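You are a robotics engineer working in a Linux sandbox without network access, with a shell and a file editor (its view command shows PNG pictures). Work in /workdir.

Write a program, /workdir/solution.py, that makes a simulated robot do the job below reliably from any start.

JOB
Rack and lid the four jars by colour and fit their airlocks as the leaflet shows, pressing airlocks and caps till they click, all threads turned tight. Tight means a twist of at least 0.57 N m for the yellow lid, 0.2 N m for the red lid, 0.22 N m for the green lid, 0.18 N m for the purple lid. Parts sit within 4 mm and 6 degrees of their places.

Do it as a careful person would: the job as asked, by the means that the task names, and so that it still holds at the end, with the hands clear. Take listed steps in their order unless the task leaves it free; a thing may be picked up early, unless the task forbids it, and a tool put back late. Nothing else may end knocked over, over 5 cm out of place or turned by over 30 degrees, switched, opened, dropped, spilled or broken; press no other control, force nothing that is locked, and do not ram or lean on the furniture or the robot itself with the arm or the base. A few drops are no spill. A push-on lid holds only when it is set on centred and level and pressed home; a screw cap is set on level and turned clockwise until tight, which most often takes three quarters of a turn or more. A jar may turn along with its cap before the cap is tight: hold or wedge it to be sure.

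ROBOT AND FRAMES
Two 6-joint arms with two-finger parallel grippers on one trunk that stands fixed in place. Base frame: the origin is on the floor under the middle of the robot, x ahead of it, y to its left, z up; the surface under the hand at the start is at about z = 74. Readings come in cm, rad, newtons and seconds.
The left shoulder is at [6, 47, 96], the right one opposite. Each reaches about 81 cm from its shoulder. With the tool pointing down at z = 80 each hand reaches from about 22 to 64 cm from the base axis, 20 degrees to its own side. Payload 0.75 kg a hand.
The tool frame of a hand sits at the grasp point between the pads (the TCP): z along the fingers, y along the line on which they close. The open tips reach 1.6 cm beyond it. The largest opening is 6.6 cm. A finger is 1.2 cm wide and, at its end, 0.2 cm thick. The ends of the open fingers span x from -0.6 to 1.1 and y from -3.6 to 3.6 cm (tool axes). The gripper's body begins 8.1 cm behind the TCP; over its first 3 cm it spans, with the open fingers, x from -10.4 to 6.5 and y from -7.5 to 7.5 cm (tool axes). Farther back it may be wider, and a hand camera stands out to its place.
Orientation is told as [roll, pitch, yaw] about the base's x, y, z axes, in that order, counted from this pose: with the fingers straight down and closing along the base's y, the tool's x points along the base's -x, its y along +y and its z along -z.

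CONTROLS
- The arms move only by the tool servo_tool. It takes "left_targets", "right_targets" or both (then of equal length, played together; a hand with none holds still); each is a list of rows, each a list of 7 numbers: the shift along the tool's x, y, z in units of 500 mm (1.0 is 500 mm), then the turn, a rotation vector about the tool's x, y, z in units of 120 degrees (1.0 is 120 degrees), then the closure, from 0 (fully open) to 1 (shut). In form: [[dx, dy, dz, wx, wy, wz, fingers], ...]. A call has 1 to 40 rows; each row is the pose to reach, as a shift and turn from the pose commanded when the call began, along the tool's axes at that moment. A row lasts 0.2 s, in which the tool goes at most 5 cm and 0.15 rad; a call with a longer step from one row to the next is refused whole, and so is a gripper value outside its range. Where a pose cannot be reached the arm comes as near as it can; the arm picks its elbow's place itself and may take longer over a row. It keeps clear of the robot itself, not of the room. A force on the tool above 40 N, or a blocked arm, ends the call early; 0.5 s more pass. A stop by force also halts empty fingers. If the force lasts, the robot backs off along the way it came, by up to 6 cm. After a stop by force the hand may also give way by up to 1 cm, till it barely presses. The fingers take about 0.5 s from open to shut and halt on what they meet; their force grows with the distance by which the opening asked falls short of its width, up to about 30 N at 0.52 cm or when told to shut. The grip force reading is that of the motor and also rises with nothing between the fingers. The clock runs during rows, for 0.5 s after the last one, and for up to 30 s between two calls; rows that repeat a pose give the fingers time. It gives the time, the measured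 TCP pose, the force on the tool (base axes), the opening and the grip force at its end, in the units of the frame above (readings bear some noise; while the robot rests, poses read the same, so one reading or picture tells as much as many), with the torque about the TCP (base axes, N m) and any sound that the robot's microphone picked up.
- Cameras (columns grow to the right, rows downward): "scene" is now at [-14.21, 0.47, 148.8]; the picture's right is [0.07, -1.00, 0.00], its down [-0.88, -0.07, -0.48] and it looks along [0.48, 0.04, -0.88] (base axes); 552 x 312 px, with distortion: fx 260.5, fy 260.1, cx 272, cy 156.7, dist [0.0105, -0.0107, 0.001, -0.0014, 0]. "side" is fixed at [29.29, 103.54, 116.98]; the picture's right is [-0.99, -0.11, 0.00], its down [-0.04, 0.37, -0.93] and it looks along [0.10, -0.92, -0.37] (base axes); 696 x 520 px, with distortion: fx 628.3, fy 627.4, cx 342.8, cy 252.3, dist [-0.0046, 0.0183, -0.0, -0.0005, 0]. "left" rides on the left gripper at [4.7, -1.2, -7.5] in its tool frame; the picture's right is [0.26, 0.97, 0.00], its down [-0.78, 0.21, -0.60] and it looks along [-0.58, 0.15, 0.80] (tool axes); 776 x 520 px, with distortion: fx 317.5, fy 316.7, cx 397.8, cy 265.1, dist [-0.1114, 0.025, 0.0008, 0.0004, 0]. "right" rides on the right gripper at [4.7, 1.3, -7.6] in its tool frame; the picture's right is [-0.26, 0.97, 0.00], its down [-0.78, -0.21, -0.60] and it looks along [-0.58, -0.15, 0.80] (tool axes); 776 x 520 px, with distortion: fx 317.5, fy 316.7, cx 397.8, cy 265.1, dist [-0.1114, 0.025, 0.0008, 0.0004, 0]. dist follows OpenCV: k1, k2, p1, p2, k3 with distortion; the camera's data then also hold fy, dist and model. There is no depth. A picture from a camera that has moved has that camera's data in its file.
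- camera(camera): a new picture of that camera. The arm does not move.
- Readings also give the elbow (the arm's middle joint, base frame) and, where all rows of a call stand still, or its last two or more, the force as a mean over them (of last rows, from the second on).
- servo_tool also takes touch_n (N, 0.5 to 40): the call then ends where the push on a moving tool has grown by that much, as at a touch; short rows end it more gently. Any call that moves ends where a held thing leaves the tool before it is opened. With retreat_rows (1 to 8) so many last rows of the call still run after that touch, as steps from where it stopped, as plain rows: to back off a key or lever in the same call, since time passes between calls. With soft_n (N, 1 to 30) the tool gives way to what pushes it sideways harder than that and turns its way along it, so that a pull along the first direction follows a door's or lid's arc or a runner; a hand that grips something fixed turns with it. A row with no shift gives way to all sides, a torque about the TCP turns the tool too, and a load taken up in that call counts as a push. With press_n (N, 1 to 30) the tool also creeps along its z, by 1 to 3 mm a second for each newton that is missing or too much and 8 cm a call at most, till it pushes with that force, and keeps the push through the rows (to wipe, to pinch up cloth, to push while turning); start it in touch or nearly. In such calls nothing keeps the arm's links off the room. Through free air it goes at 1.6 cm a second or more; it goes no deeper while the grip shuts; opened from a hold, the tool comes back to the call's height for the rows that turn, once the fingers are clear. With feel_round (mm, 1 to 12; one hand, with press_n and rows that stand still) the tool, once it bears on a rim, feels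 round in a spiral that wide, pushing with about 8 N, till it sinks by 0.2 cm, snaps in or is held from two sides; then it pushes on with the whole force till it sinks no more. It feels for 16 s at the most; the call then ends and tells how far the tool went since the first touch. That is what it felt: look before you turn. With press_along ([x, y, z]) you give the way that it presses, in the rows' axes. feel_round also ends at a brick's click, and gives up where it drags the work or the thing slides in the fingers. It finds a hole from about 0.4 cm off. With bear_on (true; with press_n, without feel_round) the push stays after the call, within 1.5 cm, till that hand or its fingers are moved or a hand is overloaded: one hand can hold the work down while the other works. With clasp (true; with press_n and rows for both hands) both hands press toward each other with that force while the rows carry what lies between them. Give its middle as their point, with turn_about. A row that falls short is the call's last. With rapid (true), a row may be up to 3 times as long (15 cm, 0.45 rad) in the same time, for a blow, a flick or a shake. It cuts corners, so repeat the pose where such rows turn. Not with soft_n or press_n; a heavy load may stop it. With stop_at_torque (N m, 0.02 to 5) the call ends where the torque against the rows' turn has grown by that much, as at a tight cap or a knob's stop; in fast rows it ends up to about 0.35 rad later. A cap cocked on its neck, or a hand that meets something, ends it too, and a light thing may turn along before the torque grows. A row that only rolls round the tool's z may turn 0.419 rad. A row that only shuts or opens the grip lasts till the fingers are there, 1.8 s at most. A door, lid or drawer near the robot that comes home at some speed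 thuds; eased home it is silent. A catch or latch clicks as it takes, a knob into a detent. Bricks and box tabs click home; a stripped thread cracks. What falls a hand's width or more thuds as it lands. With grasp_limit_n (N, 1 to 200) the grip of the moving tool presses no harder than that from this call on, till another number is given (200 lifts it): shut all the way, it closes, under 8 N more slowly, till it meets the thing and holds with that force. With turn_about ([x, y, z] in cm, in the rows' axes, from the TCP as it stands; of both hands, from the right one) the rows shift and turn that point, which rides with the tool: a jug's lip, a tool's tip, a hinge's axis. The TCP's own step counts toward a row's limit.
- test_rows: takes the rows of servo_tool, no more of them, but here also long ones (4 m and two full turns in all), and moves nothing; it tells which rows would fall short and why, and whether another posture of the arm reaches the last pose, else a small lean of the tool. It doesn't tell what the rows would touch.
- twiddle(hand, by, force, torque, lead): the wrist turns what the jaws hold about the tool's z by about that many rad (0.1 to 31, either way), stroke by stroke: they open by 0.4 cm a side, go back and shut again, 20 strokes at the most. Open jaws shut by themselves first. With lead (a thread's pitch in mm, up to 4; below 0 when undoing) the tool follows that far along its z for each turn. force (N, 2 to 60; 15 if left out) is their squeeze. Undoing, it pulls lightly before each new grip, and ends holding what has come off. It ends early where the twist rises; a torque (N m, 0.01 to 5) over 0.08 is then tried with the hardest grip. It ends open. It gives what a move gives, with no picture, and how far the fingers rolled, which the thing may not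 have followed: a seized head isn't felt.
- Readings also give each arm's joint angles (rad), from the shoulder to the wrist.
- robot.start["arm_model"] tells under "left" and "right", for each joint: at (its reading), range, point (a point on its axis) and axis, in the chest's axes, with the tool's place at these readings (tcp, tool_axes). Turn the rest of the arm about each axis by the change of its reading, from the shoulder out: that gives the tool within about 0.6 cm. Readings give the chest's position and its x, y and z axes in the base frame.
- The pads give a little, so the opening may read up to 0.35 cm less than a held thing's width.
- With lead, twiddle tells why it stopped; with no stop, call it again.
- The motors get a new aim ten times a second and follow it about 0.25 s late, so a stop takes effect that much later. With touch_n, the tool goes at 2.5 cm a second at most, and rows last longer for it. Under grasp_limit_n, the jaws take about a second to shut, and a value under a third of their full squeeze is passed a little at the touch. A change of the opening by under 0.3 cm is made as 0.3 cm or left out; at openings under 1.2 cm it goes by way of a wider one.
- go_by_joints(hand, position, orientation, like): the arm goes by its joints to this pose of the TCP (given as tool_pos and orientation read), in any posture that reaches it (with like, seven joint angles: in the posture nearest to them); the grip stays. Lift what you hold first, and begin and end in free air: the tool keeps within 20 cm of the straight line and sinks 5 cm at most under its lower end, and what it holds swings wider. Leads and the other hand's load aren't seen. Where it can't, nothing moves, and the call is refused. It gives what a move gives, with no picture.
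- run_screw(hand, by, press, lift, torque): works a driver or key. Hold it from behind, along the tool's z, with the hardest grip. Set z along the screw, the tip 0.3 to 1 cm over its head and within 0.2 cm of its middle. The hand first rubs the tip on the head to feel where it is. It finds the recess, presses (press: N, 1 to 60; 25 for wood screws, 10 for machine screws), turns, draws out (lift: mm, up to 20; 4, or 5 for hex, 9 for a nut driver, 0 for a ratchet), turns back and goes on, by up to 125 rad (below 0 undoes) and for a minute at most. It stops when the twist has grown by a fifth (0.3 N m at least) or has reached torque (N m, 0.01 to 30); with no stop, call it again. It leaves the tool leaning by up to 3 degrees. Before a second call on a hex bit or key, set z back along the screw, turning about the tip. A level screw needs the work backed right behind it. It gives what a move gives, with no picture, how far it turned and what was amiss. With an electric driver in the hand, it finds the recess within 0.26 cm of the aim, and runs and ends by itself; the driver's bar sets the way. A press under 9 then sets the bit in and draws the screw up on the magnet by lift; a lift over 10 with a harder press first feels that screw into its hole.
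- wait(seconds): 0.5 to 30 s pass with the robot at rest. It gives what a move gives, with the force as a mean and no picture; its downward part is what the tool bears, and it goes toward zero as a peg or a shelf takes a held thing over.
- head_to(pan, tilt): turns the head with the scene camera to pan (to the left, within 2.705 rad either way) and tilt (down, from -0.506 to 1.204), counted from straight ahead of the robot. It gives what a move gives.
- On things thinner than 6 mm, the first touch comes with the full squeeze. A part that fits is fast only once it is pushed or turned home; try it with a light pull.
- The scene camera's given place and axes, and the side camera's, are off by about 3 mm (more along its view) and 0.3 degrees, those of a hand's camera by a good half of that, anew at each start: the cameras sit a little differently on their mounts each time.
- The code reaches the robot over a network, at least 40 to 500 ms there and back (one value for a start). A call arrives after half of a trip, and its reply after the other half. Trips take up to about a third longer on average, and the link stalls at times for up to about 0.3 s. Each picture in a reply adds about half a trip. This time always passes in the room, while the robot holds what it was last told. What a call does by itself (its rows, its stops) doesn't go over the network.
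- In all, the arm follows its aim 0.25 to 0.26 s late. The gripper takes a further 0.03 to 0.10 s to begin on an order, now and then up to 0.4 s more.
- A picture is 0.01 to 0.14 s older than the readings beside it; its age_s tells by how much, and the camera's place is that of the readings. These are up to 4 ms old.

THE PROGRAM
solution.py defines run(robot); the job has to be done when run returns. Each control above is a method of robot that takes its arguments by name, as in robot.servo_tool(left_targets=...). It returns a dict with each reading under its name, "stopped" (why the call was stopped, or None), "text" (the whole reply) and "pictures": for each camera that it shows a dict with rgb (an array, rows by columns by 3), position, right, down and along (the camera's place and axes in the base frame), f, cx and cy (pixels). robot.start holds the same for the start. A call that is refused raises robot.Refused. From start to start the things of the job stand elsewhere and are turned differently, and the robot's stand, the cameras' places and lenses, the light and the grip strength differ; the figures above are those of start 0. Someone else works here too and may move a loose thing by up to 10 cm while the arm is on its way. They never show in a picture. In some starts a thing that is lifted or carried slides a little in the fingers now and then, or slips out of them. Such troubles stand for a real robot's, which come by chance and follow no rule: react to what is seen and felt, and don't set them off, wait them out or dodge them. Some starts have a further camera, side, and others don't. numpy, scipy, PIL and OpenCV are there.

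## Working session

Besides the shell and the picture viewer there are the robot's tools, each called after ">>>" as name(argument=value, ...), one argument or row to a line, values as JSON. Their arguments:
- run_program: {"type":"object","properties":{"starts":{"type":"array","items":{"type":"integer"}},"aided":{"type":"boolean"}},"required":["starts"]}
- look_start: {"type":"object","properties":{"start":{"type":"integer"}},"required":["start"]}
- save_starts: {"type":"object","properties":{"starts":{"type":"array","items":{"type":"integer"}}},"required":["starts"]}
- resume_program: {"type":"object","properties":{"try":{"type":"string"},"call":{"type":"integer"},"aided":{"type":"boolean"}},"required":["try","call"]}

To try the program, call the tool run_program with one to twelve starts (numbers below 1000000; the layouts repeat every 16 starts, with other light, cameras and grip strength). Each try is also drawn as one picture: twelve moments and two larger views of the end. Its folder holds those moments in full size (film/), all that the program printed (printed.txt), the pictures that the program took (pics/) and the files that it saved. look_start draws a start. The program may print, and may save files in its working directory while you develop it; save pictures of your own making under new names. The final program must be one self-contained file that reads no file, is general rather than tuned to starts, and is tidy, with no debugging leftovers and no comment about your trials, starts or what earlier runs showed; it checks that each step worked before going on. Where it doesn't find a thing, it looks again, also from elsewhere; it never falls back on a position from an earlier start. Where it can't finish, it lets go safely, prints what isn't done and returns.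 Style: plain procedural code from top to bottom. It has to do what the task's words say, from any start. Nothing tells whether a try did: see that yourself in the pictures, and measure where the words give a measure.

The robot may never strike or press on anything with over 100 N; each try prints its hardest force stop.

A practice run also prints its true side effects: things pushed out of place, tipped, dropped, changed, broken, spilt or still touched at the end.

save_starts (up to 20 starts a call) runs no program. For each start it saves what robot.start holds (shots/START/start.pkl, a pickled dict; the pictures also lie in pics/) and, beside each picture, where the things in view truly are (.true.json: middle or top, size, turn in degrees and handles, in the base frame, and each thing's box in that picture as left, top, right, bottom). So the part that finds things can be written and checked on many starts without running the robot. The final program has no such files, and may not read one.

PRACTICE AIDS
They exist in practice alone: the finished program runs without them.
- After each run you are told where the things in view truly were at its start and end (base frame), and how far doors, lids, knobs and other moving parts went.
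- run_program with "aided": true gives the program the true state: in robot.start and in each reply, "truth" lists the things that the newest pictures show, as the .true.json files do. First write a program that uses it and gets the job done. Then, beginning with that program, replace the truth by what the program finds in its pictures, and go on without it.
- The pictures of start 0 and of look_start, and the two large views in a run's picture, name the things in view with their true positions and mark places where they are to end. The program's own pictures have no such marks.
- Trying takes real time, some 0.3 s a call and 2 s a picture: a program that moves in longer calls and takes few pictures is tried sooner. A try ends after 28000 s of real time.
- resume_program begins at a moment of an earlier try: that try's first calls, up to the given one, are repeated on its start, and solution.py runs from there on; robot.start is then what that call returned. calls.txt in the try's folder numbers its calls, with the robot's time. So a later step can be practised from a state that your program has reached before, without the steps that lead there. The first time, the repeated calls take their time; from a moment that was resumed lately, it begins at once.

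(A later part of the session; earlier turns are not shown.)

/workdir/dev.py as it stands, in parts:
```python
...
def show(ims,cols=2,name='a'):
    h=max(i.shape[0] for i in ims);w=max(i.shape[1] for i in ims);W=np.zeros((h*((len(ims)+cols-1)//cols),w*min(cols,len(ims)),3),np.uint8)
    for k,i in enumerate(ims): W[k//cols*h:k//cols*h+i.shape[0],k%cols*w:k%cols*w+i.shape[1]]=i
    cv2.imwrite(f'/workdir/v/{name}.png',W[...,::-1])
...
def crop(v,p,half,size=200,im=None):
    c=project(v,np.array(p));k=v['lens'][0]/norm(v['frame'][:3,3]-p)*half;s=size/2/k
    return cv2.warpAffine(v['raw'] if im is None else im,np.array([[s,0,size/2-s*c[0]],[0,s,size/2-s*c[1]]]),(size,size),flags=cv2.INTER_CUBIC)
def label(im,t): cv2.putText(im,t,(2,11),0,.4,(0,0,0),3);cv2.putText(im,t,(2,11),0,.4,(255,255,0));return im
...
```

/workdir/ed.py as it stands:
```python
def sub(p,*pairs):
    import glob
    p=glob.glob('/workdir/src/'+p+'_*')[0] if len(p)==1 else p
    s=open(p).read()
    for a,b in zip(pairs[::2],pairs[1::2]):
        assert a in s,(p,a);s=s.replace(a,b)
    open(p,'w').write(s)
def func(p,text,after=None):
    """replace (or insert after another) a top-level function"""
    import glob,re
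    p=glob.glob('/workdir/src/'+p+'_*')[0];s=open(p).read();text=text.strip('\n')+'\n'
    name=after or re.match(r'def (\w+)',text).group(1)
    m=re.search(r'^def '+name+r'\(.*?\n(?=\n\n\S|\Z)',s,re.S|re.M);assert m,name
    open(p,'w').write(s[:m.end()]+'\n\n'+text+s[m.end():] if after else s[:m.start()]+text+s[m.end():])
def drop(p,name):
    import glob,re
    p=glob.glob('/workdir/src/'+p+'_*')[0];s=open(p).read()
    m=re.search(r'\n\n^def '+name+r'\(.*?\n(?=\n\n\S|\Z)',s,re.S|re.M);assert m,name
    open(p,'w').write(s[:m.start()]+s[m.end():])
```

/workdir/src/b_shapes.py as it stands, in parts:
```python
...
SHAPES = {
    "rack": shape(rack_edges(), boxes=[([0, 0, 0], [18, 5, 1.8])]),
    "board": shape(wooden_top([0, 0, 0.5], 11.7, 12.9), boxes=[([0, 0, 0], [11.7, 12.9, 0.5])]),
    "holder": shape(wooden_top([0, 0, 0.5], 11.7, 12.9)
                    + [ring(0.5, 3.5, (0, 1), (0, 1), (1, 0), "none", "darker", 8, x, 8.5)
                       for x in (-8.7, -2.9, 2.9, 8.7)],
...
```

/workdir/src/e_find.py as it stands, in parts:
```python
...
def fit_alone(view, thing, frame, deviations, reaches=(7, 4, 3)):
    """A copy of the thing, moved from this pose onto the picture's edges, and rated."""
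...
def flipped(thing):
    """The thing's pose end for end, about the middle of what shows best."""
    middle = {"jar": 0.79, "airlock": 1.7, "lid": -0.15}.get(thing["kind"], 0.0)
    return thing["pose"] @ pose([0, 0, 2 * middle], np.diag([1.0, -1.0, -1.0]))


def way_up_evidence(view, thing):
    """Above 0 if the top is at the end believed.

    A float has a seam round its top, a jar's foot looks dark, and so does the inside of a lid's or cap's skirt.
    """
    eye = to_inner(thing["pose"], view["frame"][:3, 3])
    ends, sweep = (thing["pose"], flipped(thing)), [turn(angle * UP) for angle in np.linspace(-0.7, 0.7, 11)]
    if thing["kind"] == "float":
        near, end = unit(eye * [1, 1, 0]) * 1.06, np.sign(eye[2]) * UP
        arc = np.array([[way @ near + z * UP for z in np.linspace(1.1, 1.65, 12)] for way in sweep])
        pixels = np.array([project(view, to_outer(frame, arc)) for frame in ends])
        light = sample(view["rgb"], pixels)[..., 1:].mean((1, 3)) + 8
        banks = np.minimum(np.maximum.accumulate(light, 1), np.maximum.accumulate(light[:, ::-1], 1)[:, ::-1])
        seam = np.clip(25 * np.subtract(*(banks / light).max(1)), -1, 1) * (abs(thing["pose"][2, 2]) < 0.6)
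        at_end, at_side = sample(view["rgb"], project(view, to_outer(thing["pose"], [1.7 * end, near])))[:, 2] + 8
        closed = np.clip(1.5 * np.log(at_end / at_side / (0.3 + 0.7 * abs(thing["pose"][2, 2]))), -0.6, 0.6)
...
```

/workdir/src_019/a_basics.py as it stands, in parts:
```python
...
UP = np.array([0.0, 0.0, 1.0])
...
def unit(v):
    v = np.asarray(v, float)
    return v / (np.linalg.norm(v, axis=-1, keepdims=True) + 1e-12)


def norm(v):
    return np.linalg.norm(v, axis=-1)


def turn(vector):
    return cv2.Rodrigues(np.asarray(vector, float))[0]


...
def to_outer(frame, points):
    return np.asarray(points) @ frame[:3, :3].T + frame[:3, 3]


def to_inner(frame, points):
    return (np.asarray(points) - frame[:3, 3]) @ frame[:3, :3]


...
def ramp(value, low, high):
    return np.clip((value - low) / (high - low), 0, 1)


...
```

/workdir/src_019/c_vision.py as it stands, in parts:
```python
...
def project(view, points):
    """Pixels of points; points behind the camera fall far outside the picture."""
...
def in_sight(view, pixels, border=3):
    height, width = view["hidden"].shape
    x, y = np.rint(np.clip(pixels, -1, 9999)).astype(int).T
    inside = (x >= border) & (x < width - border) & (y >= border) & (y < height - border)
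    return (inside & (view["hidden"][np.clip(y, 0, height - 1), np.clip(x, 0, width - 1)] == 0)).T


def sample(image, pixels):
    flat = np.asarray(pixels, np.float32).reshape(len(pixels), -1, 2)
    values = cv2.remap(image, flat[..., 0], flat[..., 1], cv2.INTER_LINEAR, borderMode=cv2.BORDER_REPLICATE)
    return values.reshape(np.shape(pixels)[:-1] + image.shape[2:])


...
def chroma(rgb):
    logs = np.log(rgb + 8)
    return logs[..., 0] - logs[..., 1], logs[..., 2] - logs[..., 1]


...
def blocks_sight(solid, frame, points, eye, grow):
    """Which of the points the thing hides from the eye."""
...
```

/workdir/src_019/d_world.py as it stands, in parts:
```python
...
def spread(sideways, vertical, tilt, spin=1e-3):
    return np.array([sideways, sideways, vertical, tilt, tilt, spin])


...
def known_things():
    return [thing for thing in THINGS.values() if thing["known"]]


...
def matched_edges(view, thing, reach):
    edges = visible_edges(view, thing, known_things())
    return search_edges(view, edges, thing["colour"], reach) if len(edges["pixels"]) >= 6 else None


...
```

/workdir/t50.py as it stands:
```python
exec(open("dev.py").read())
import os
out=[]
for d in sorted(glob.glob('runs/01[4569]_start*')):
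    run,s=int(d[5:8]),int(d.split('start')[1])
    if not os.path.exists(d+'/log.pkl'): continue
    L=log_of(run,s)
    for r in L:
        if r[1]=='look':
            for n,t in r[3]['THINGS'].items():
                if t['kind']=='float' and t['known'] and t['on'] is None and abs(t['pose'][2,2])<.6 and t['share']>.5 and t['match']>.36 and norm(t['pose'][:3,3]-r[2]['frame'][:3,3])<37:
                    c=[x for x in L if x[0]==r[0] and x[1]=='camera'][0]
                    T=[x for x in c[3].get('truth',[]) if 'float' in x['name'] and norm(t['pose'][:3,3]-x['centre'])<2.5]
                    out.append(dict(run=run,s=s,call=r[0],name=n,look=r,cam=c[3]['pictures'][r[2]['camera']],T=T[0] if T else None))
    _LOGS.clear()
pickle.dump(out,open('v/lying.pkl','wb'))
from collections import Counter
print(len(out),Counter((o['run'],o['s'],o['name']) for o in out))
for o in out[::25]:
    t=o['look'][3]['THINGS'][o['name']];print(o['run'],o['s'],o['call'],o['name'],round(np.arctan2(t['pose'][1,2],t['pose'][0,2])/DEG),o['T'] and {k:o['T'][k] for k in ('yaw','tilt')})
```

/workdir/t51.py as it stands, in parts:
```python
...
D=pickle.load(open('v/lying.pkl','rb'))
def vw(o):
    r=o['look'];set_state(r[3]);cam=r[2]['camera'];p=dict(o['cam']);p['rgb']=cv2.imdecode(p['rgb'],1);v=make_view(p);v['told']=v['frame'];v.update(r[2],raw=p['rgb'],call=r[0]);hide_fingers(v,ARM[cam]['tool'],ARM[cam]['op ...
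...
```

View /workdir/v/a.png

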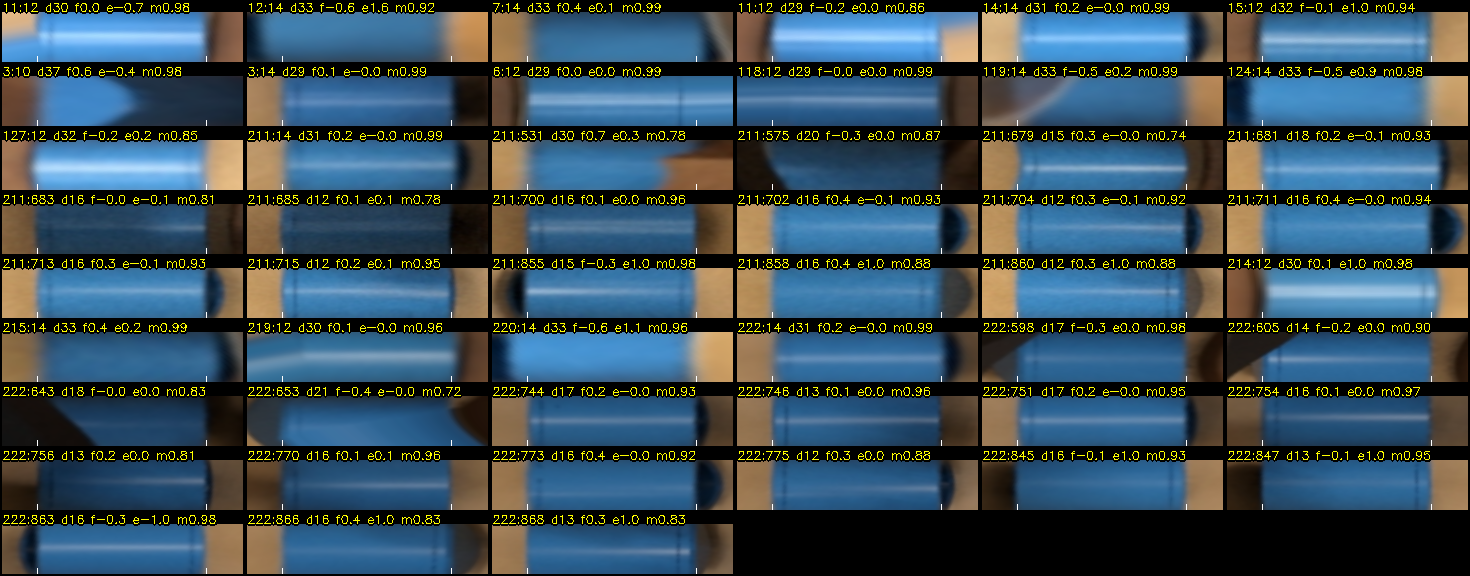

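```bash
cd /workdir && cat > /tmp/e1.py <<'EOF'
from ed import *
sub('e','''    ends, sweep = (thing["pose"], flipped(thing)), [turn(angle * UP) for angle in np.linspace(-0.7, 0.7, 11)]
''','''    ends = thing["pose"], flipped(thing) @ np.diag([1, -1, 1, 1])
    sweep = [turn(angle * UP) for angle in np.linspace(-0.7, 0.7, 11)]
''')
EOF
PYTHONPATH=/workdir python3 /tmp/e1.py; cat > t53.py <<'EOF'
__name__='x';exec(open("t51.py").read())
from itertools import groupby
D.sort(key=lambda o:(o['run'],o['s'],o['name'],o['call']))
for k,g in groupby(D,key=lambda o:(o['run'],o['s'],o['name'])):
    line=[];last=None
    for o in g:
        v,t=vw(o);eye=to_inner(t['pose'],v['frame'][:3,3]);ax=t['pose'][:3,2]
        if last is None or norm(last-t['pose'][:3,3])>2.5 or abs(ax@ref)<.8: ref=ax;line.append('|')
        last=t['pose'][:3,3]
        e=way_up_evidence(v,t)*np.sign(ax@ref)
        line.append('%.1f%s'%(e,'c' if norm(eye)<20 else 'm' if norm(eye)<27 else '')+('E' if abs(unit(eye)[2])>.55 else ''))
    print(k[:2],' '.join(line).replace('0.','.'))
EOF
OMP_NUM_THREADS=1 python3 t53.py
```

```text
(14, 7) | .1 -.6m -.1mE -.0m -.0m -.0E -.3E -1.0m -.0m -.6m -1.0c -1.1c -1.0c -.4m -.2m -1.0c -1.0c -.1c | .0c 1.0c 1.0c 1.0c
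(14, 11) | -.0 -.8 -.7 -.5 -.0 .0 -.5 -.3 -.0 -.1m .0mE -.3m -1.0c -1.0c -1.0c
(14, 12) | 1.6E .6E .5 1.4 1.6mE 1.6cE 1.6cE 1.6cE 1.4E .0mE .0mE 1.6cE .0mE .7E .8 .7E .3 1.6mE .7mE 1.4mE .9E 1.0E 1.1 .9c .8c .5E
(15, 3) | -.4E
(15, 3) | -1.0 -.8E .3E .2E .1E .2E .1E .0m -.0m -1.6E -.0E -.2m -.2m -.2m -.6m -1.0c -1.0c -1.0c -.3m -.1m -.8m -.1m -1.0c -1.0c -1.0c
(15, 6) | .0 .1 .4 .4 .0 -.0 1.0 1.0 .7 1.0 1.0 1.0 1.0 1.1 .0m .0m .0m 1.0c 1.0c 1.0c 1.0c 1.0c | 1.0c 1.0c 1.0c
(15, 11) | .0 1.0 .0 -.1 .3 -.0 .1 .0 -.0 -.0 .7 .2m .2m .0m 1.0m 1.0c 1.0c | 1.0c 1.0c 1.0c
(15, 14) | -.2 .0 .0c -.6m -.5m -.4m -.4m -1.0c -1.0c -1.0c
(15, 15) | 1.0 1.0 .7 1.0 1.0 1.0m .5 1.0 .9 1.0 .9m .6 1.0 1.0 1.0 1.0 1.0 .1 1.0 .8 1.0c 1.0c | 1.0c 1.0c 1.0c
(15, 15) | .6E .6mE
(16, 118) | -.0 .0 -.0 .0 .0 .0 -.2 -1.0 -1.0 -1.0 -1.0 -.9 -1.0 -.0m -.0c -.0c -1.0c -1.0c | 1.0c 1.0c 1.0c
(16, 119) | .2 .5mE .4mE .0m 1.0c 1.0c 1.0c | 1.0c 1.0c 1.0c
(16, 121) | 1.1mE .5cE .9cE
(16, 124) | .8 .7E .0mE .0mE .0mE .0mE .0mE .0mE .6mE .4mE .4mE .3c .6cE | 1.5cE 1.0c 1.0c
(16, 127) | .2 .2 .8 .7 .6 .0m .3 1.0 1.0 .0m .0m .2 1.0 1.0 1.0 1.0 1.0 .0m 1.0m 1.0c 1.0m 1.0c 1.0c | .7c .5c 1.0c
(19, 211) | -.1 -.6E .4E .1E -.1mE .0mE .0m -.2E -.6E -1.0c -1.0c -1.0c -.8c | -1.0c -.8c -1.0c -.9c -1.0c -1.0c 1.0c 1.0c 1.0c
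(19, 214) | 1.0 -.0 -.0 .1 .0 .0 .0 -.0 .0 .3 1.0m .0m 1.3m .0m 1.0c 1.0c 1.0c 1.0c 1.0c | .5c .5c 1.0c
(19, 215) | .2 -.4m -.8mE -.0m -.0m -1.2mE -1.0c -1.0c | 1.0c 1.0c 1.0c
(19, 219) | -.0 -.5 -1.0 -1.0 -1.0 -1.0 -1.0 -.0 -1.0 -.0 -.0 .0E
(19, 220) | 1.1E 1.6mE 1.6cE 1.6cE 1.6mE 1.6mE 1.6mE 1.5E .0mE .9c 1.0cE | 1.3c 1.0c 1.0c
(19, 222) | .0 .1E -.2E -.3E -.0c -.0c -.0c -.0m -1.0c -1.0c -1.0c -1.0c -1.0c | -1.0c -.8c -1.0c | 1.6cE 1.0c 1.0c | 1.0c 1.0c 1.0c
```

```bash
cd /workdir && sed -e "s/t\['kind'\]=='float'/t['kind'] in ('jar','airlock')/; s/'float' in x\['name'\]/t['kind'] in x['name']/; s/lying.pkl/lying2.pkl/; s/01\[4569\]/01[69]/" t50.py | head -n -3 > t50b.py && OMP_NUM_THREADS=1 python3 t50b.py && sed -e "s/exec(open(\"t51.py\").read())/exec(open('t51.py').read().replace('lying','lying2'))/; s/k\[:2\]/k/" t53.py > t53b.py && OMP_NUM_THREADS=1 python3 t53b.py | cut -c1-260
```

```text
(16, 112, 'airlock 2') | 1.0 -.3 -.1 -.0 .7m .8m .8m 1.0E 1.0E 1.0E 1.0c 1.0c | 1.0c .5c 1.0c
(16, 112, 'airlock 4') | 1.0 1.0c 1.0c | 1.0c .0c 1.0c
(16, 113, 'airlock 3') | 1.0 1.0m .7m 1.0c 1.0c 1.0c 1.0mE 1.0cE 1.0cE .7c 1.0c 1.0c | .8c .4c 1.0c
(16, 113, 'airlock 4') | 1.0 .7m 1.0 1.0m 1.0 1.0 1.0 .1 .1m -.3cE .0cE
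(16, 113, 'purple jar') | 1.0E -.0E -.0E 1.0E -.0E 1.0E 1.0mE .0cE .0cE .0cE 1.0c 1.0c | 1.0c .8c 1.0c .8c -1.0cE -.0cE
(16, 114, 'airlock 2') | 1.0 .3 1.0c -.3mE -1.0c -.5c | -.1c .4c .5cE .5E -1.0c -1.0c | .0c 1.0c 1.0c 1.0c 1.0c .2c .4c | -.1c .6c 1.0c
(16, 114, 'airlock 4') | 1.0 -.8c 1.0c .6c -.0c 1.0c 1.0c 1.0c .5c .7c | .8c .5c 1.0c
(16, 116, 'airlock 1') | .1 1.0 .2 1.0m -.0m .0c 1.0c
(16, 116, 'airlock 4') | 1.0 1.0c 1.0c
(16, 117, 'green jar') | 1.0 -.0cE -.0cE
(16, 118, 'airlock 3') | 1.0 .6m 1.0c .9m 1.0c -.5mE -.6cE -1.0cE 1.0c 1.0c
(16, 118, 'airlock 4') | -.1 -.2mE 1.0m 1.0c 1.0c
(16, 119, 'airlock 4') | 1.0 1.0m 1.0m 1.0m 1.0 1.0c 1.0c
(16, 119, 'red jar') | .0E .7E .8mE .8mE -.0E .0E -.0E -.0E .0cE .0cE | .0cE .2c .3c
(16, 120, 'airlock 3') | .1 1.0m 1.0c 1.0c -.4mE -.4mE -.5mE 1.0c 1.0c 1.0c | 1.0c .4c 1.0c
(16, 120, 'airlock 4') | 1.0 .7c 1.0c
(16, 120, 'red jar') | .3E .7E .8E .9mE .0E .0cE .0cE | -.0cE -.0cE -.0cE
(16, 121, 'airlock 2') | 1.0 1.0 1.0E -.4mE -.3c -.0c -.4c 1.0c
(16, 121, 'airlock 4') | 1.0 -.3c 1.0c
(16, 124, 'airlock 1') | .4 | -.1 1.0 -.3E -.3E -.4E -.3E -.2 1.0m -.5cE -.4c
(16, 124, 'airlock 4') | -.1 | -.1m -.2mE | -.0cE .3cE .4mE .1cE .5cE -.2c .0c -.0c -1.0c | -.1c 1.0c .0c 1.0c 1.0c
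(16, 124, 'green jar') | .0E 1.0mE .0m .9m -.6m 1.0c 1.0c 1.0c .7c -.0c
(16, 124, 'yellow jar') | 1.0 -.0cE -.0cE
(16, 125, 'airlock 1') | .7 1.0 1.0c 1.0c | 1.0c 1.0c 1.0c
(16, 125, 'airlock 4') | 1.0 1.0 1.0m 1.0c 1.0c .4c .2c | 1.0c 1.0c 1.0c
(16, 127, 'airlock 2') | -.1 -.1 -.3 -.1E -.0m 1.0c 1.0cE 1.0cE .9c 1.0c
(16, 127, 'airlock 4') | 1.0 1.0c 1.0cE | 1.0c .2c 1.0c
(19, 208, 'airlock 1') | 1.0 1.0 1.0 1.0m 1.0m .9c .7c | .5c 1.0c 1.0c
(19, 208, 'airlock 4') | 1.0 1.0 1.0E 1.0E 1.0mE 1.0mE 1.0mE 1.0m 1.0m 1.0m 1.0 1.0E 1.0E 1.0E 1.0c 1.0c | 1.0c .8c 1.0c
(19, 208, 'purple jar') | .0m .0m -1.0mE .1m .8m .8c .2c
(19, 210, 'airlock 1') | .1m 1.0m 1.0mE 1.0mE 1.0c | 1.0c 1.0c | 1.0c .8c 1.0c
(19, 210, 'airlock 2') | .8 1.0m .9m .8c .3c 1.0E 1.0mE 1.0mE 1.0mE 1.0cE .6c .8c | .4c -.3mE 1.0m 1.0c 1.0c
(19, 211, 'airlock 4') | 1.0 1.0E 1.0 1.0m 1.0m 1.0 1.0E .6c .8c | .6c .4c 1.0c
(19, 212, 'airlock 1') | -.1 1.0 1.0 1.0m .4c 1.0c
(19, 212, 'airlock 4') | 1.0 1.0m 1.0c 1.0c
(19, 213, 'green jar') | 1.0 1.0E -.0cE -1.0cE
(19, 214, 'airlock 3') | 1.0 .4m .9c .9m -.4mE -1.0cE -1.0cE -.5mE 1.0m .7c 1.0c
(19, 214, 'airlock 4') | 1.0 .1c 1.0c
(19, 215, 'airlock 4') | 1.0 .9m 1.0m 1.0m 1.0 1.0c 1.0c
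(19, 215, 'red jar') | .2E .8E .9mE .8mE -.0E -.0E .0E -.0E -.0E .0cE .0cE | .0cE .4c .9c
(19, 217, 'airlock 2') | 1.0 .5 1.0E 1.0cE 1.0cE 1.0cE -.4mE -.2cE -.1c -.4c 1.0c 1.0c
(19, 217, 'airlock 4') | 1.0 1.0mE 1.0mE -.4c 1.0c
(19, 218, 'airlock 2') | .7E | -.1 1.0 1.0m -.8E -.5 .1 -.8 | -.1c .5cE -.5cE | .0m 1.0mE 1.0c 1.0c | 1.0c -.1c 1.0c
(19, 218, 'airlock 3') | -.3 -.1 -.4E -.2mE 1.0m 1.0c 1.0c 1.0c | 1.0c .0c 1.0c
(19, 218, 'airlock 4') | 1.0 1.0c 1.0c
(19, 219, 'red jar') | 1.0 .9E .8E -.0E -.0E .0E .0c .0c | .0c -.2c .3c
(19, 220, 'airlock 1') | .4 | -.1 1.0 -.1E -.1E -.1E -.2E -.2 1.0c -.1c 1.0c
(19, 220, 'airlock 4') | -.1 | -.1m 1.0m .1c 1.0c 1.0c
(19, 220, 'green jar') | .0E 1.0mE .0m 1.0m .0m .8c -1.0c
(19, 222, 'airlock 3') | 1.0 .4 1.0 1.0 1.0c 1.0c | 1.0c .5c 1.0c
(19, 222, 'airlock 4') | 1.0 1.0E 1.0E 1.0E 1.0E 1.0mE 1.0E .6c 1.0c
(19, 222, 'purple jar') | 1.0E .0E 1.0c 1.0c | 1.0c 1.0c 1.0c
```

```bash
cd /workdir && cat > t54.py <<'EOF'
__name__='x';exec(open('t51.py').read().replace('lying','lying2'))
ims=[]
for o in D:
    if 'jar' in o['name']:
        v,t=vw(o);e=way_up_evidence(v,t);eye=to_inner(t['pose'],v['frame'][:3,3])
        if e<-.15 or (abs(e)<.35 and norm(eye)<24 and len(ims)<22):
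            p=t['pose'][:3,3];im=crop(v,p,9,250);c=project(v,p);sc=125/(v['lens'][0]/norm(eye)*9)
            upper=unit((unit(eye)+t['pose'][2,:3])*[1,1,0])*2.7
            for z,col in ((-5.25,(255,0,0)),(6.83,(0,255,255))):
                for a in (-.7,0,.7):
                    q=project(v,to_outer(t['pose'],turn(a*UP)@upper+z*UP));cv2.circle(im,tuple(np.clip((q-c)*sc+125,-999,999).astype(int).tolist()),2,col,-1)
            ims.append(label(im[::-1,::-1].copy(),f"{o['s']}:{o['call']} e{e:.1f} w{t['way_up']:.1f}"))
show(ims,6)
EOF
OMP_NUM_THREADS=1 python3 t54.py
```

```text
(no output)
```

View /workdir/v/a.png

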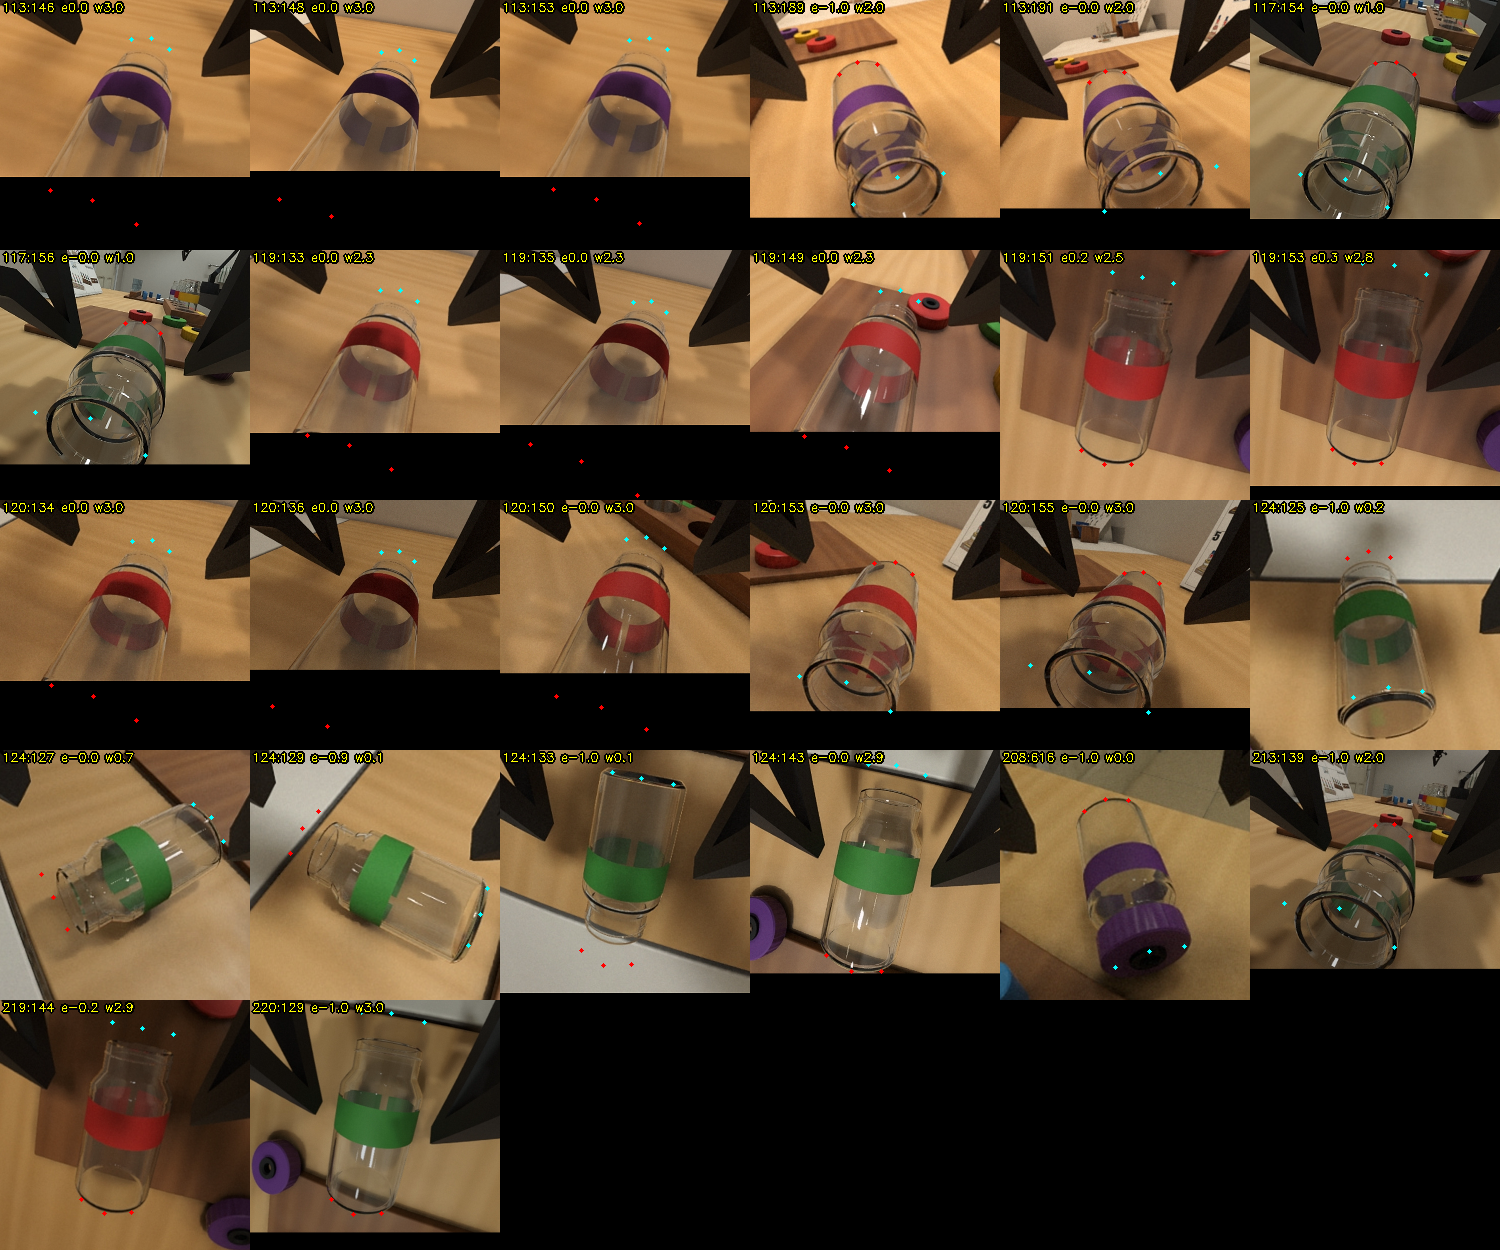

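```bash
cd /workdir && cat > t55.py <<'EOF'
__name__='x';exec(open('t51.py').read().replace('lying','lying2'))
from itertools import groupby
D=[o for o in D if 'jar' in o['name']]
D.sort(key=lambda o:(o['run'],o['s'],o['name'],o['call']))
for k,g in groupby(D,key=lambda o:(o['run'],o['s'],o['name'])):
    line=[];last=None
    for o in g:
        v,t=vw(o);eye=to_inner(t['pose'],v['frame'][:3,3]);ax=t['pose'][:3,2]
        if last is None or norm(last-t['pose'][:3,3])>2.5 or abs(ax@ref)<.8: ref=ax;line.append('|')
        last=t['pose'][:3,3];s=np.sign(ax@ref)
        a=fit_alone(v,t,t['pose'],spread(0.2, 0.2, 0.05, 0.05), (4, 3));b=fit_alone(v,t,flipped(t),spread(0.2, 0.2, 0.05, 0.05), (4, 3))
        line.append('[%.1f %.1f f%.1f]'%(s*way_up_evidence(v,t),s*6*(a['match']-b['match']),s*unit(eye)[2]))
    print(k[1:],' '.join(line).replace('0.','.'))
EOF
OMP_NUM_THREADS=1 python3 t55.py
```

```text
(113, 'purple jar') | [1.0 .8 f-.6] [-.0 2.0 f-.6] [-.0 1.3 f-.6] [1.0 .8 f-.7] [-.0 .3 f-.6] [1.0 -1.0 f-.7] [1.0 -1.4 f-.7] [.0 -.2 f-.6] [.0 -.2 f-.6] [.0 -.2 f-.6] [1.0 1.3 f-.0] [1.0 1.5 f.1] | [1.0 1.3 f-.0] [.8 .1 f.3] [1.0 .5 f.3] [.8 -.5 f.3] [-1.0 .8 f.8] [-.0 -.1 f.8]
(117, 'green jar') | [1.0 1.6 f-.3] [-.0 .6 f.8] [-.0 -1.0 f.8]
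(119, 'red jar') | [.0 1.3 f-.8] [.7 -.1 f-.8] [.8 .2 f-.9] [.8 .0 f-.9] [-.0 .9 f-.8] [.0 1.0 f-.7] [-.0 1.6 f-.7] [-.0 1.1 f-.7] [.0 .2 f-.6] [.0 -.2 f-.6] | [.0 .0 f-.6] [.2 .2 f.4] [.3 .5 f.3]
(120, 'red jar') | [.3 .7 f-.8] [.7 .2 f-.8] [.8 .2 f-.9] [.9 -.3 f-.8] [.0 .7 f-.9] [.0 .3 f-.6] [.0 -.5 f-.6] | [-.0 -.7 f-.6] [-.0 .7 f.8] [-.0 -.8 f.8]
(124, 'green jar') | [.0 .1 f-.6] [1.0 1.4 f-.7] [.0 .7 f.3] [.9 1.4 f-.2] [-.6 1.4 f-.1] [1.0 1.9 f-.4] [1.0 1.2 f-.3] [1.0 1.3 f-.3] [.7 .5 f.3] [-.0 1.5 f.2]
(124, 'yellow jar') | [1.0 .7 f.2] [-.0 .6 f.8] [-.0 -.7 f.8]
(208, 'purple jar') | [.0 1.4 f-.1] [.0 2.0 f-.3] [-1.0 1.3 f.6] [.1 1.4 f.3] [.8 1.3 f.1] [.8 1.4 f.4] [.2 1.5 f.3]
(213, 'green jar') | [1.0 1.5 f-.3] [1.0 1.2 f-.6] [-.0 .5 f.8] [-1.0 -1.3 f.9]
(215, 'red jar') | [.2 1.2 f-.8] [.8 -.1 f-.8] [.9 .3 f-.9] [.8 .2 f-.9] [-.0 .9 f-.8] [-.0 .7 f-.8] [.0 1.0 f-.7] [-.0 1.9 f-.7] [-.0 1.1 f-.7] [.0 .2 f-.6] [.0 -.1 f-.6] | [.0 .2 f-.6] [.4 .1 f.4] [.9 .6 f.3]
(219, 'red jar') | [1.0 .6 f-.4] [.9 .4 f-.9] [.8 -.3 f-.8] [-.0 .8 f-.7] [-.0 1.4 f-.8] [.0 .8 f-.8] [.0 .8 f-.4] [.0 1.1 f-.5] | [.0 .7 f-.4] [-.2 -.3 f.4] [.3 .2 f.3]
(220, 'green jar') | [.0 .3 f-.6] [1.0 1.1 f-.7] [.0 -.0 f.3] [1.0 1.3 f-.1] [.0 1.2 f-.1] [.8 -.0 f.4] [-1.0 1.1 f.3]
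(222, 'purple jar') | [1.0 .8 f-.6] [.0 1.5 f-.7] [1.0 1.3 f-.2] [1.0 .9 f-.1] | [1.0 1.0 f-.3] [1.0 .5 f.4] [1.0 .8 f.3]
```

```bash
cd /workdir && cat > t56.py <<'EOF'
__name__='x';exec(open('t51.py').read().replace('lying','lying2'))
ims=[]
for o in D:
    if 'airlock' in o['name']:
        v,t=vw(o);e=way_up_evidence(v,t);eye=to_inner(t['pose'],v['frame'][:3,3])
        if e<-.42:
            b=fit_alone(v,t,flipped(t),spread(0.2, 0.2, 0.05, 0.05), (4, 3))
            p=t['pose'][:3,3];im=crop(v,p,7,250);c=project(v,p);sc=125/(v['lens'][0]/norm(eye)*7)
            for tt,col in ((t,(255,0,0)),(b,(0,255,255))):
                for q in matched_edges(v,tt,3)['pixels']: cv2.circle(im,tuple(np.clip((q-c)*sc+125,-999,999).astype(int).tolist()),1,col,-1)
            ims.append(label(im[::-1,::-1].copy(),f"{o['s']}:{o['call']} m{t['match']:.2f}/{b['match']:.2f} s{t['share']:.1f}/{b['share']:.1f} f{unit(eye)[2]:.1f}"))
show(ims,6)
EOF
OMP_NUM_THREADS=1 python3 t56.py
```

```text
(no output)
```

View /workdir/v/a.png

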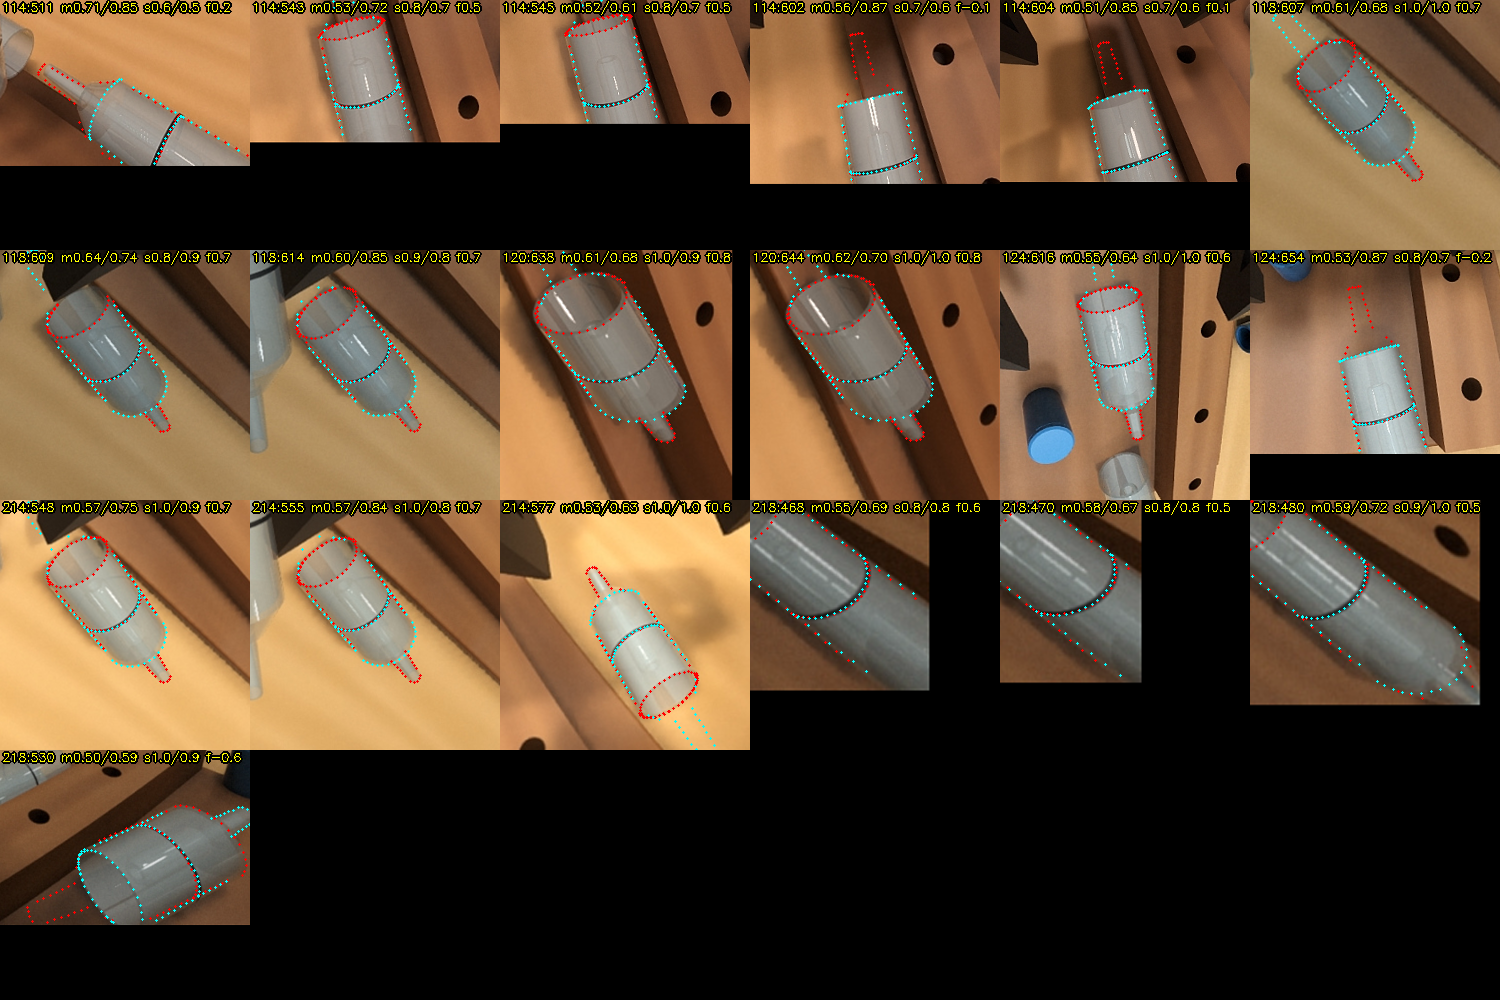

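```bash
cd /workdir && cat > t57.py <<'EOF'
__name__='x';exec(open('t51.py').read().replace('lying','lying2'))
from itertools import groupby
def stem_shows(view, thing, frame):
    edges = matched_edges(view, fit_alone(view, thing, frame, spread(0.2, 0.2, 0.05, 0.05), (4, 3)), 4)
    scores = edges["score"][edges["number"] == 102].max(1) if edges else []
    return (np.sum(scores) + 2 * 0.4) / (len(scores) + 2)
def grey(view, thing, frame):
    eye=view['frame'][:3,3]
    stem=to_outer(frame,np.c_[np.linspace(-4.2,-2.3,8)]*UP)
    side=unit(np.cross(frame[:3,2],eye-frame[:3,3]))*0.95
    px=project(view,stem[:,None]+np.c_[[0,-1,1]]*side)
    ok=in_sight(view,px).all(1)
    for o in known_things(): ok&=~blocks_sight(SHAPES[o['kind']],frame if o is thing else o['pose'],stem+.8*unit(eye-stem),eye,0)
    c=np.hypot(*chroma(sample(view['rgb'],px)))
    s=ramp(c[:,1:].min(1)-c[:,0],0.02,0.1)[ok]
    return (s.sum()+.4)/(len(s)+1)
D=[o for o in D if 'airlock' in o['name']]
D.sort(key=lambda o:(o['run'],o['s'],o['name'],o['call']))
R=[]
for k,g in groupby(D,key=lambda o:(o['run'],o['s'],o['name'])):
    segs=[];last=None
    for o in g:
        v,t=vw(o);eye=to_inner(t['pose'],v['frame'][:3,3]);ax=t['pose'][:3,2];mid=to_outer(t['pose'],1.7*UP)
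        if last is None or norm(last-mid)>2.5 or abs(ax@ref)<.8: ref=ax;segs.append([])
        last=mid;s=np.sign(ax@ref)
        segs[-1].append([s*way_up_evidence(v,t),s*(stem_shows(v,t,t['pose'])-stem_shows(v,t,flipped(t))),s*(grey(v,t,t['pose'])-grey(v,t,flipped(t))),s*unit(eye)[2],o['s'],o['call']])
    for g in segs:
        g=np.array(g);g[:,:4]*=np.sign(g[:,1:3].sum());R+=list(g)
R=np.array(R);print(len(R))
for i in range(3): print(i,np.percentile(R[:,i],[0,1,2,5,10,25,50,75]))
print(R[(R[:,1]<.05)|(R[:,2]<0)])
EOF
OMP_NUM_THREADS=1 python3 t57.py
```

```text
385
0 [-1.   -0.87 -0.63 -0.42 -0.31  0.13  1.    1.  ]
1 [-0.1  -0.08  0.01  0.16  0.34  0.51  0.74  0.84]
2 [-0.2   0.    0.07  0.24  0.34  0.53  0.73  0.88]
[[  1.    -0.01   0.    -0.78 113.   671.  ]
 [ -1.     0.    -0.2    0.47 114.   543.  ]
 [ -0.52   0.34  -0.09   0.48 114.   545.  ]
 [  0.13   0.    -0.2    0.29 114.   551.  ]
 [ -0.48  -0.08   0.36   0.56 114.   570.  ]
 [ -0.36   0.03   0.17   0.82 124.   616.  ]
 [ -0.47   0.05   0.27   0.8  124.   624.  ]
 [  1.     0.05   0.12  -0.31 125.    39.  ]
 [  1.     0.02   0.33  -0.6  210.   539.  ]
 [  1.    -0.1    0.3   -0.59 210.   545.  ]
 [ -0.82  -0.09   0.16   0.55 218.   468.  ]
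 [ -0.55  -0.09   0.25   0.54 218.   470.  ]
 [ -0.76  -0.09   0.28   0.51 218.   480.  ]]
```

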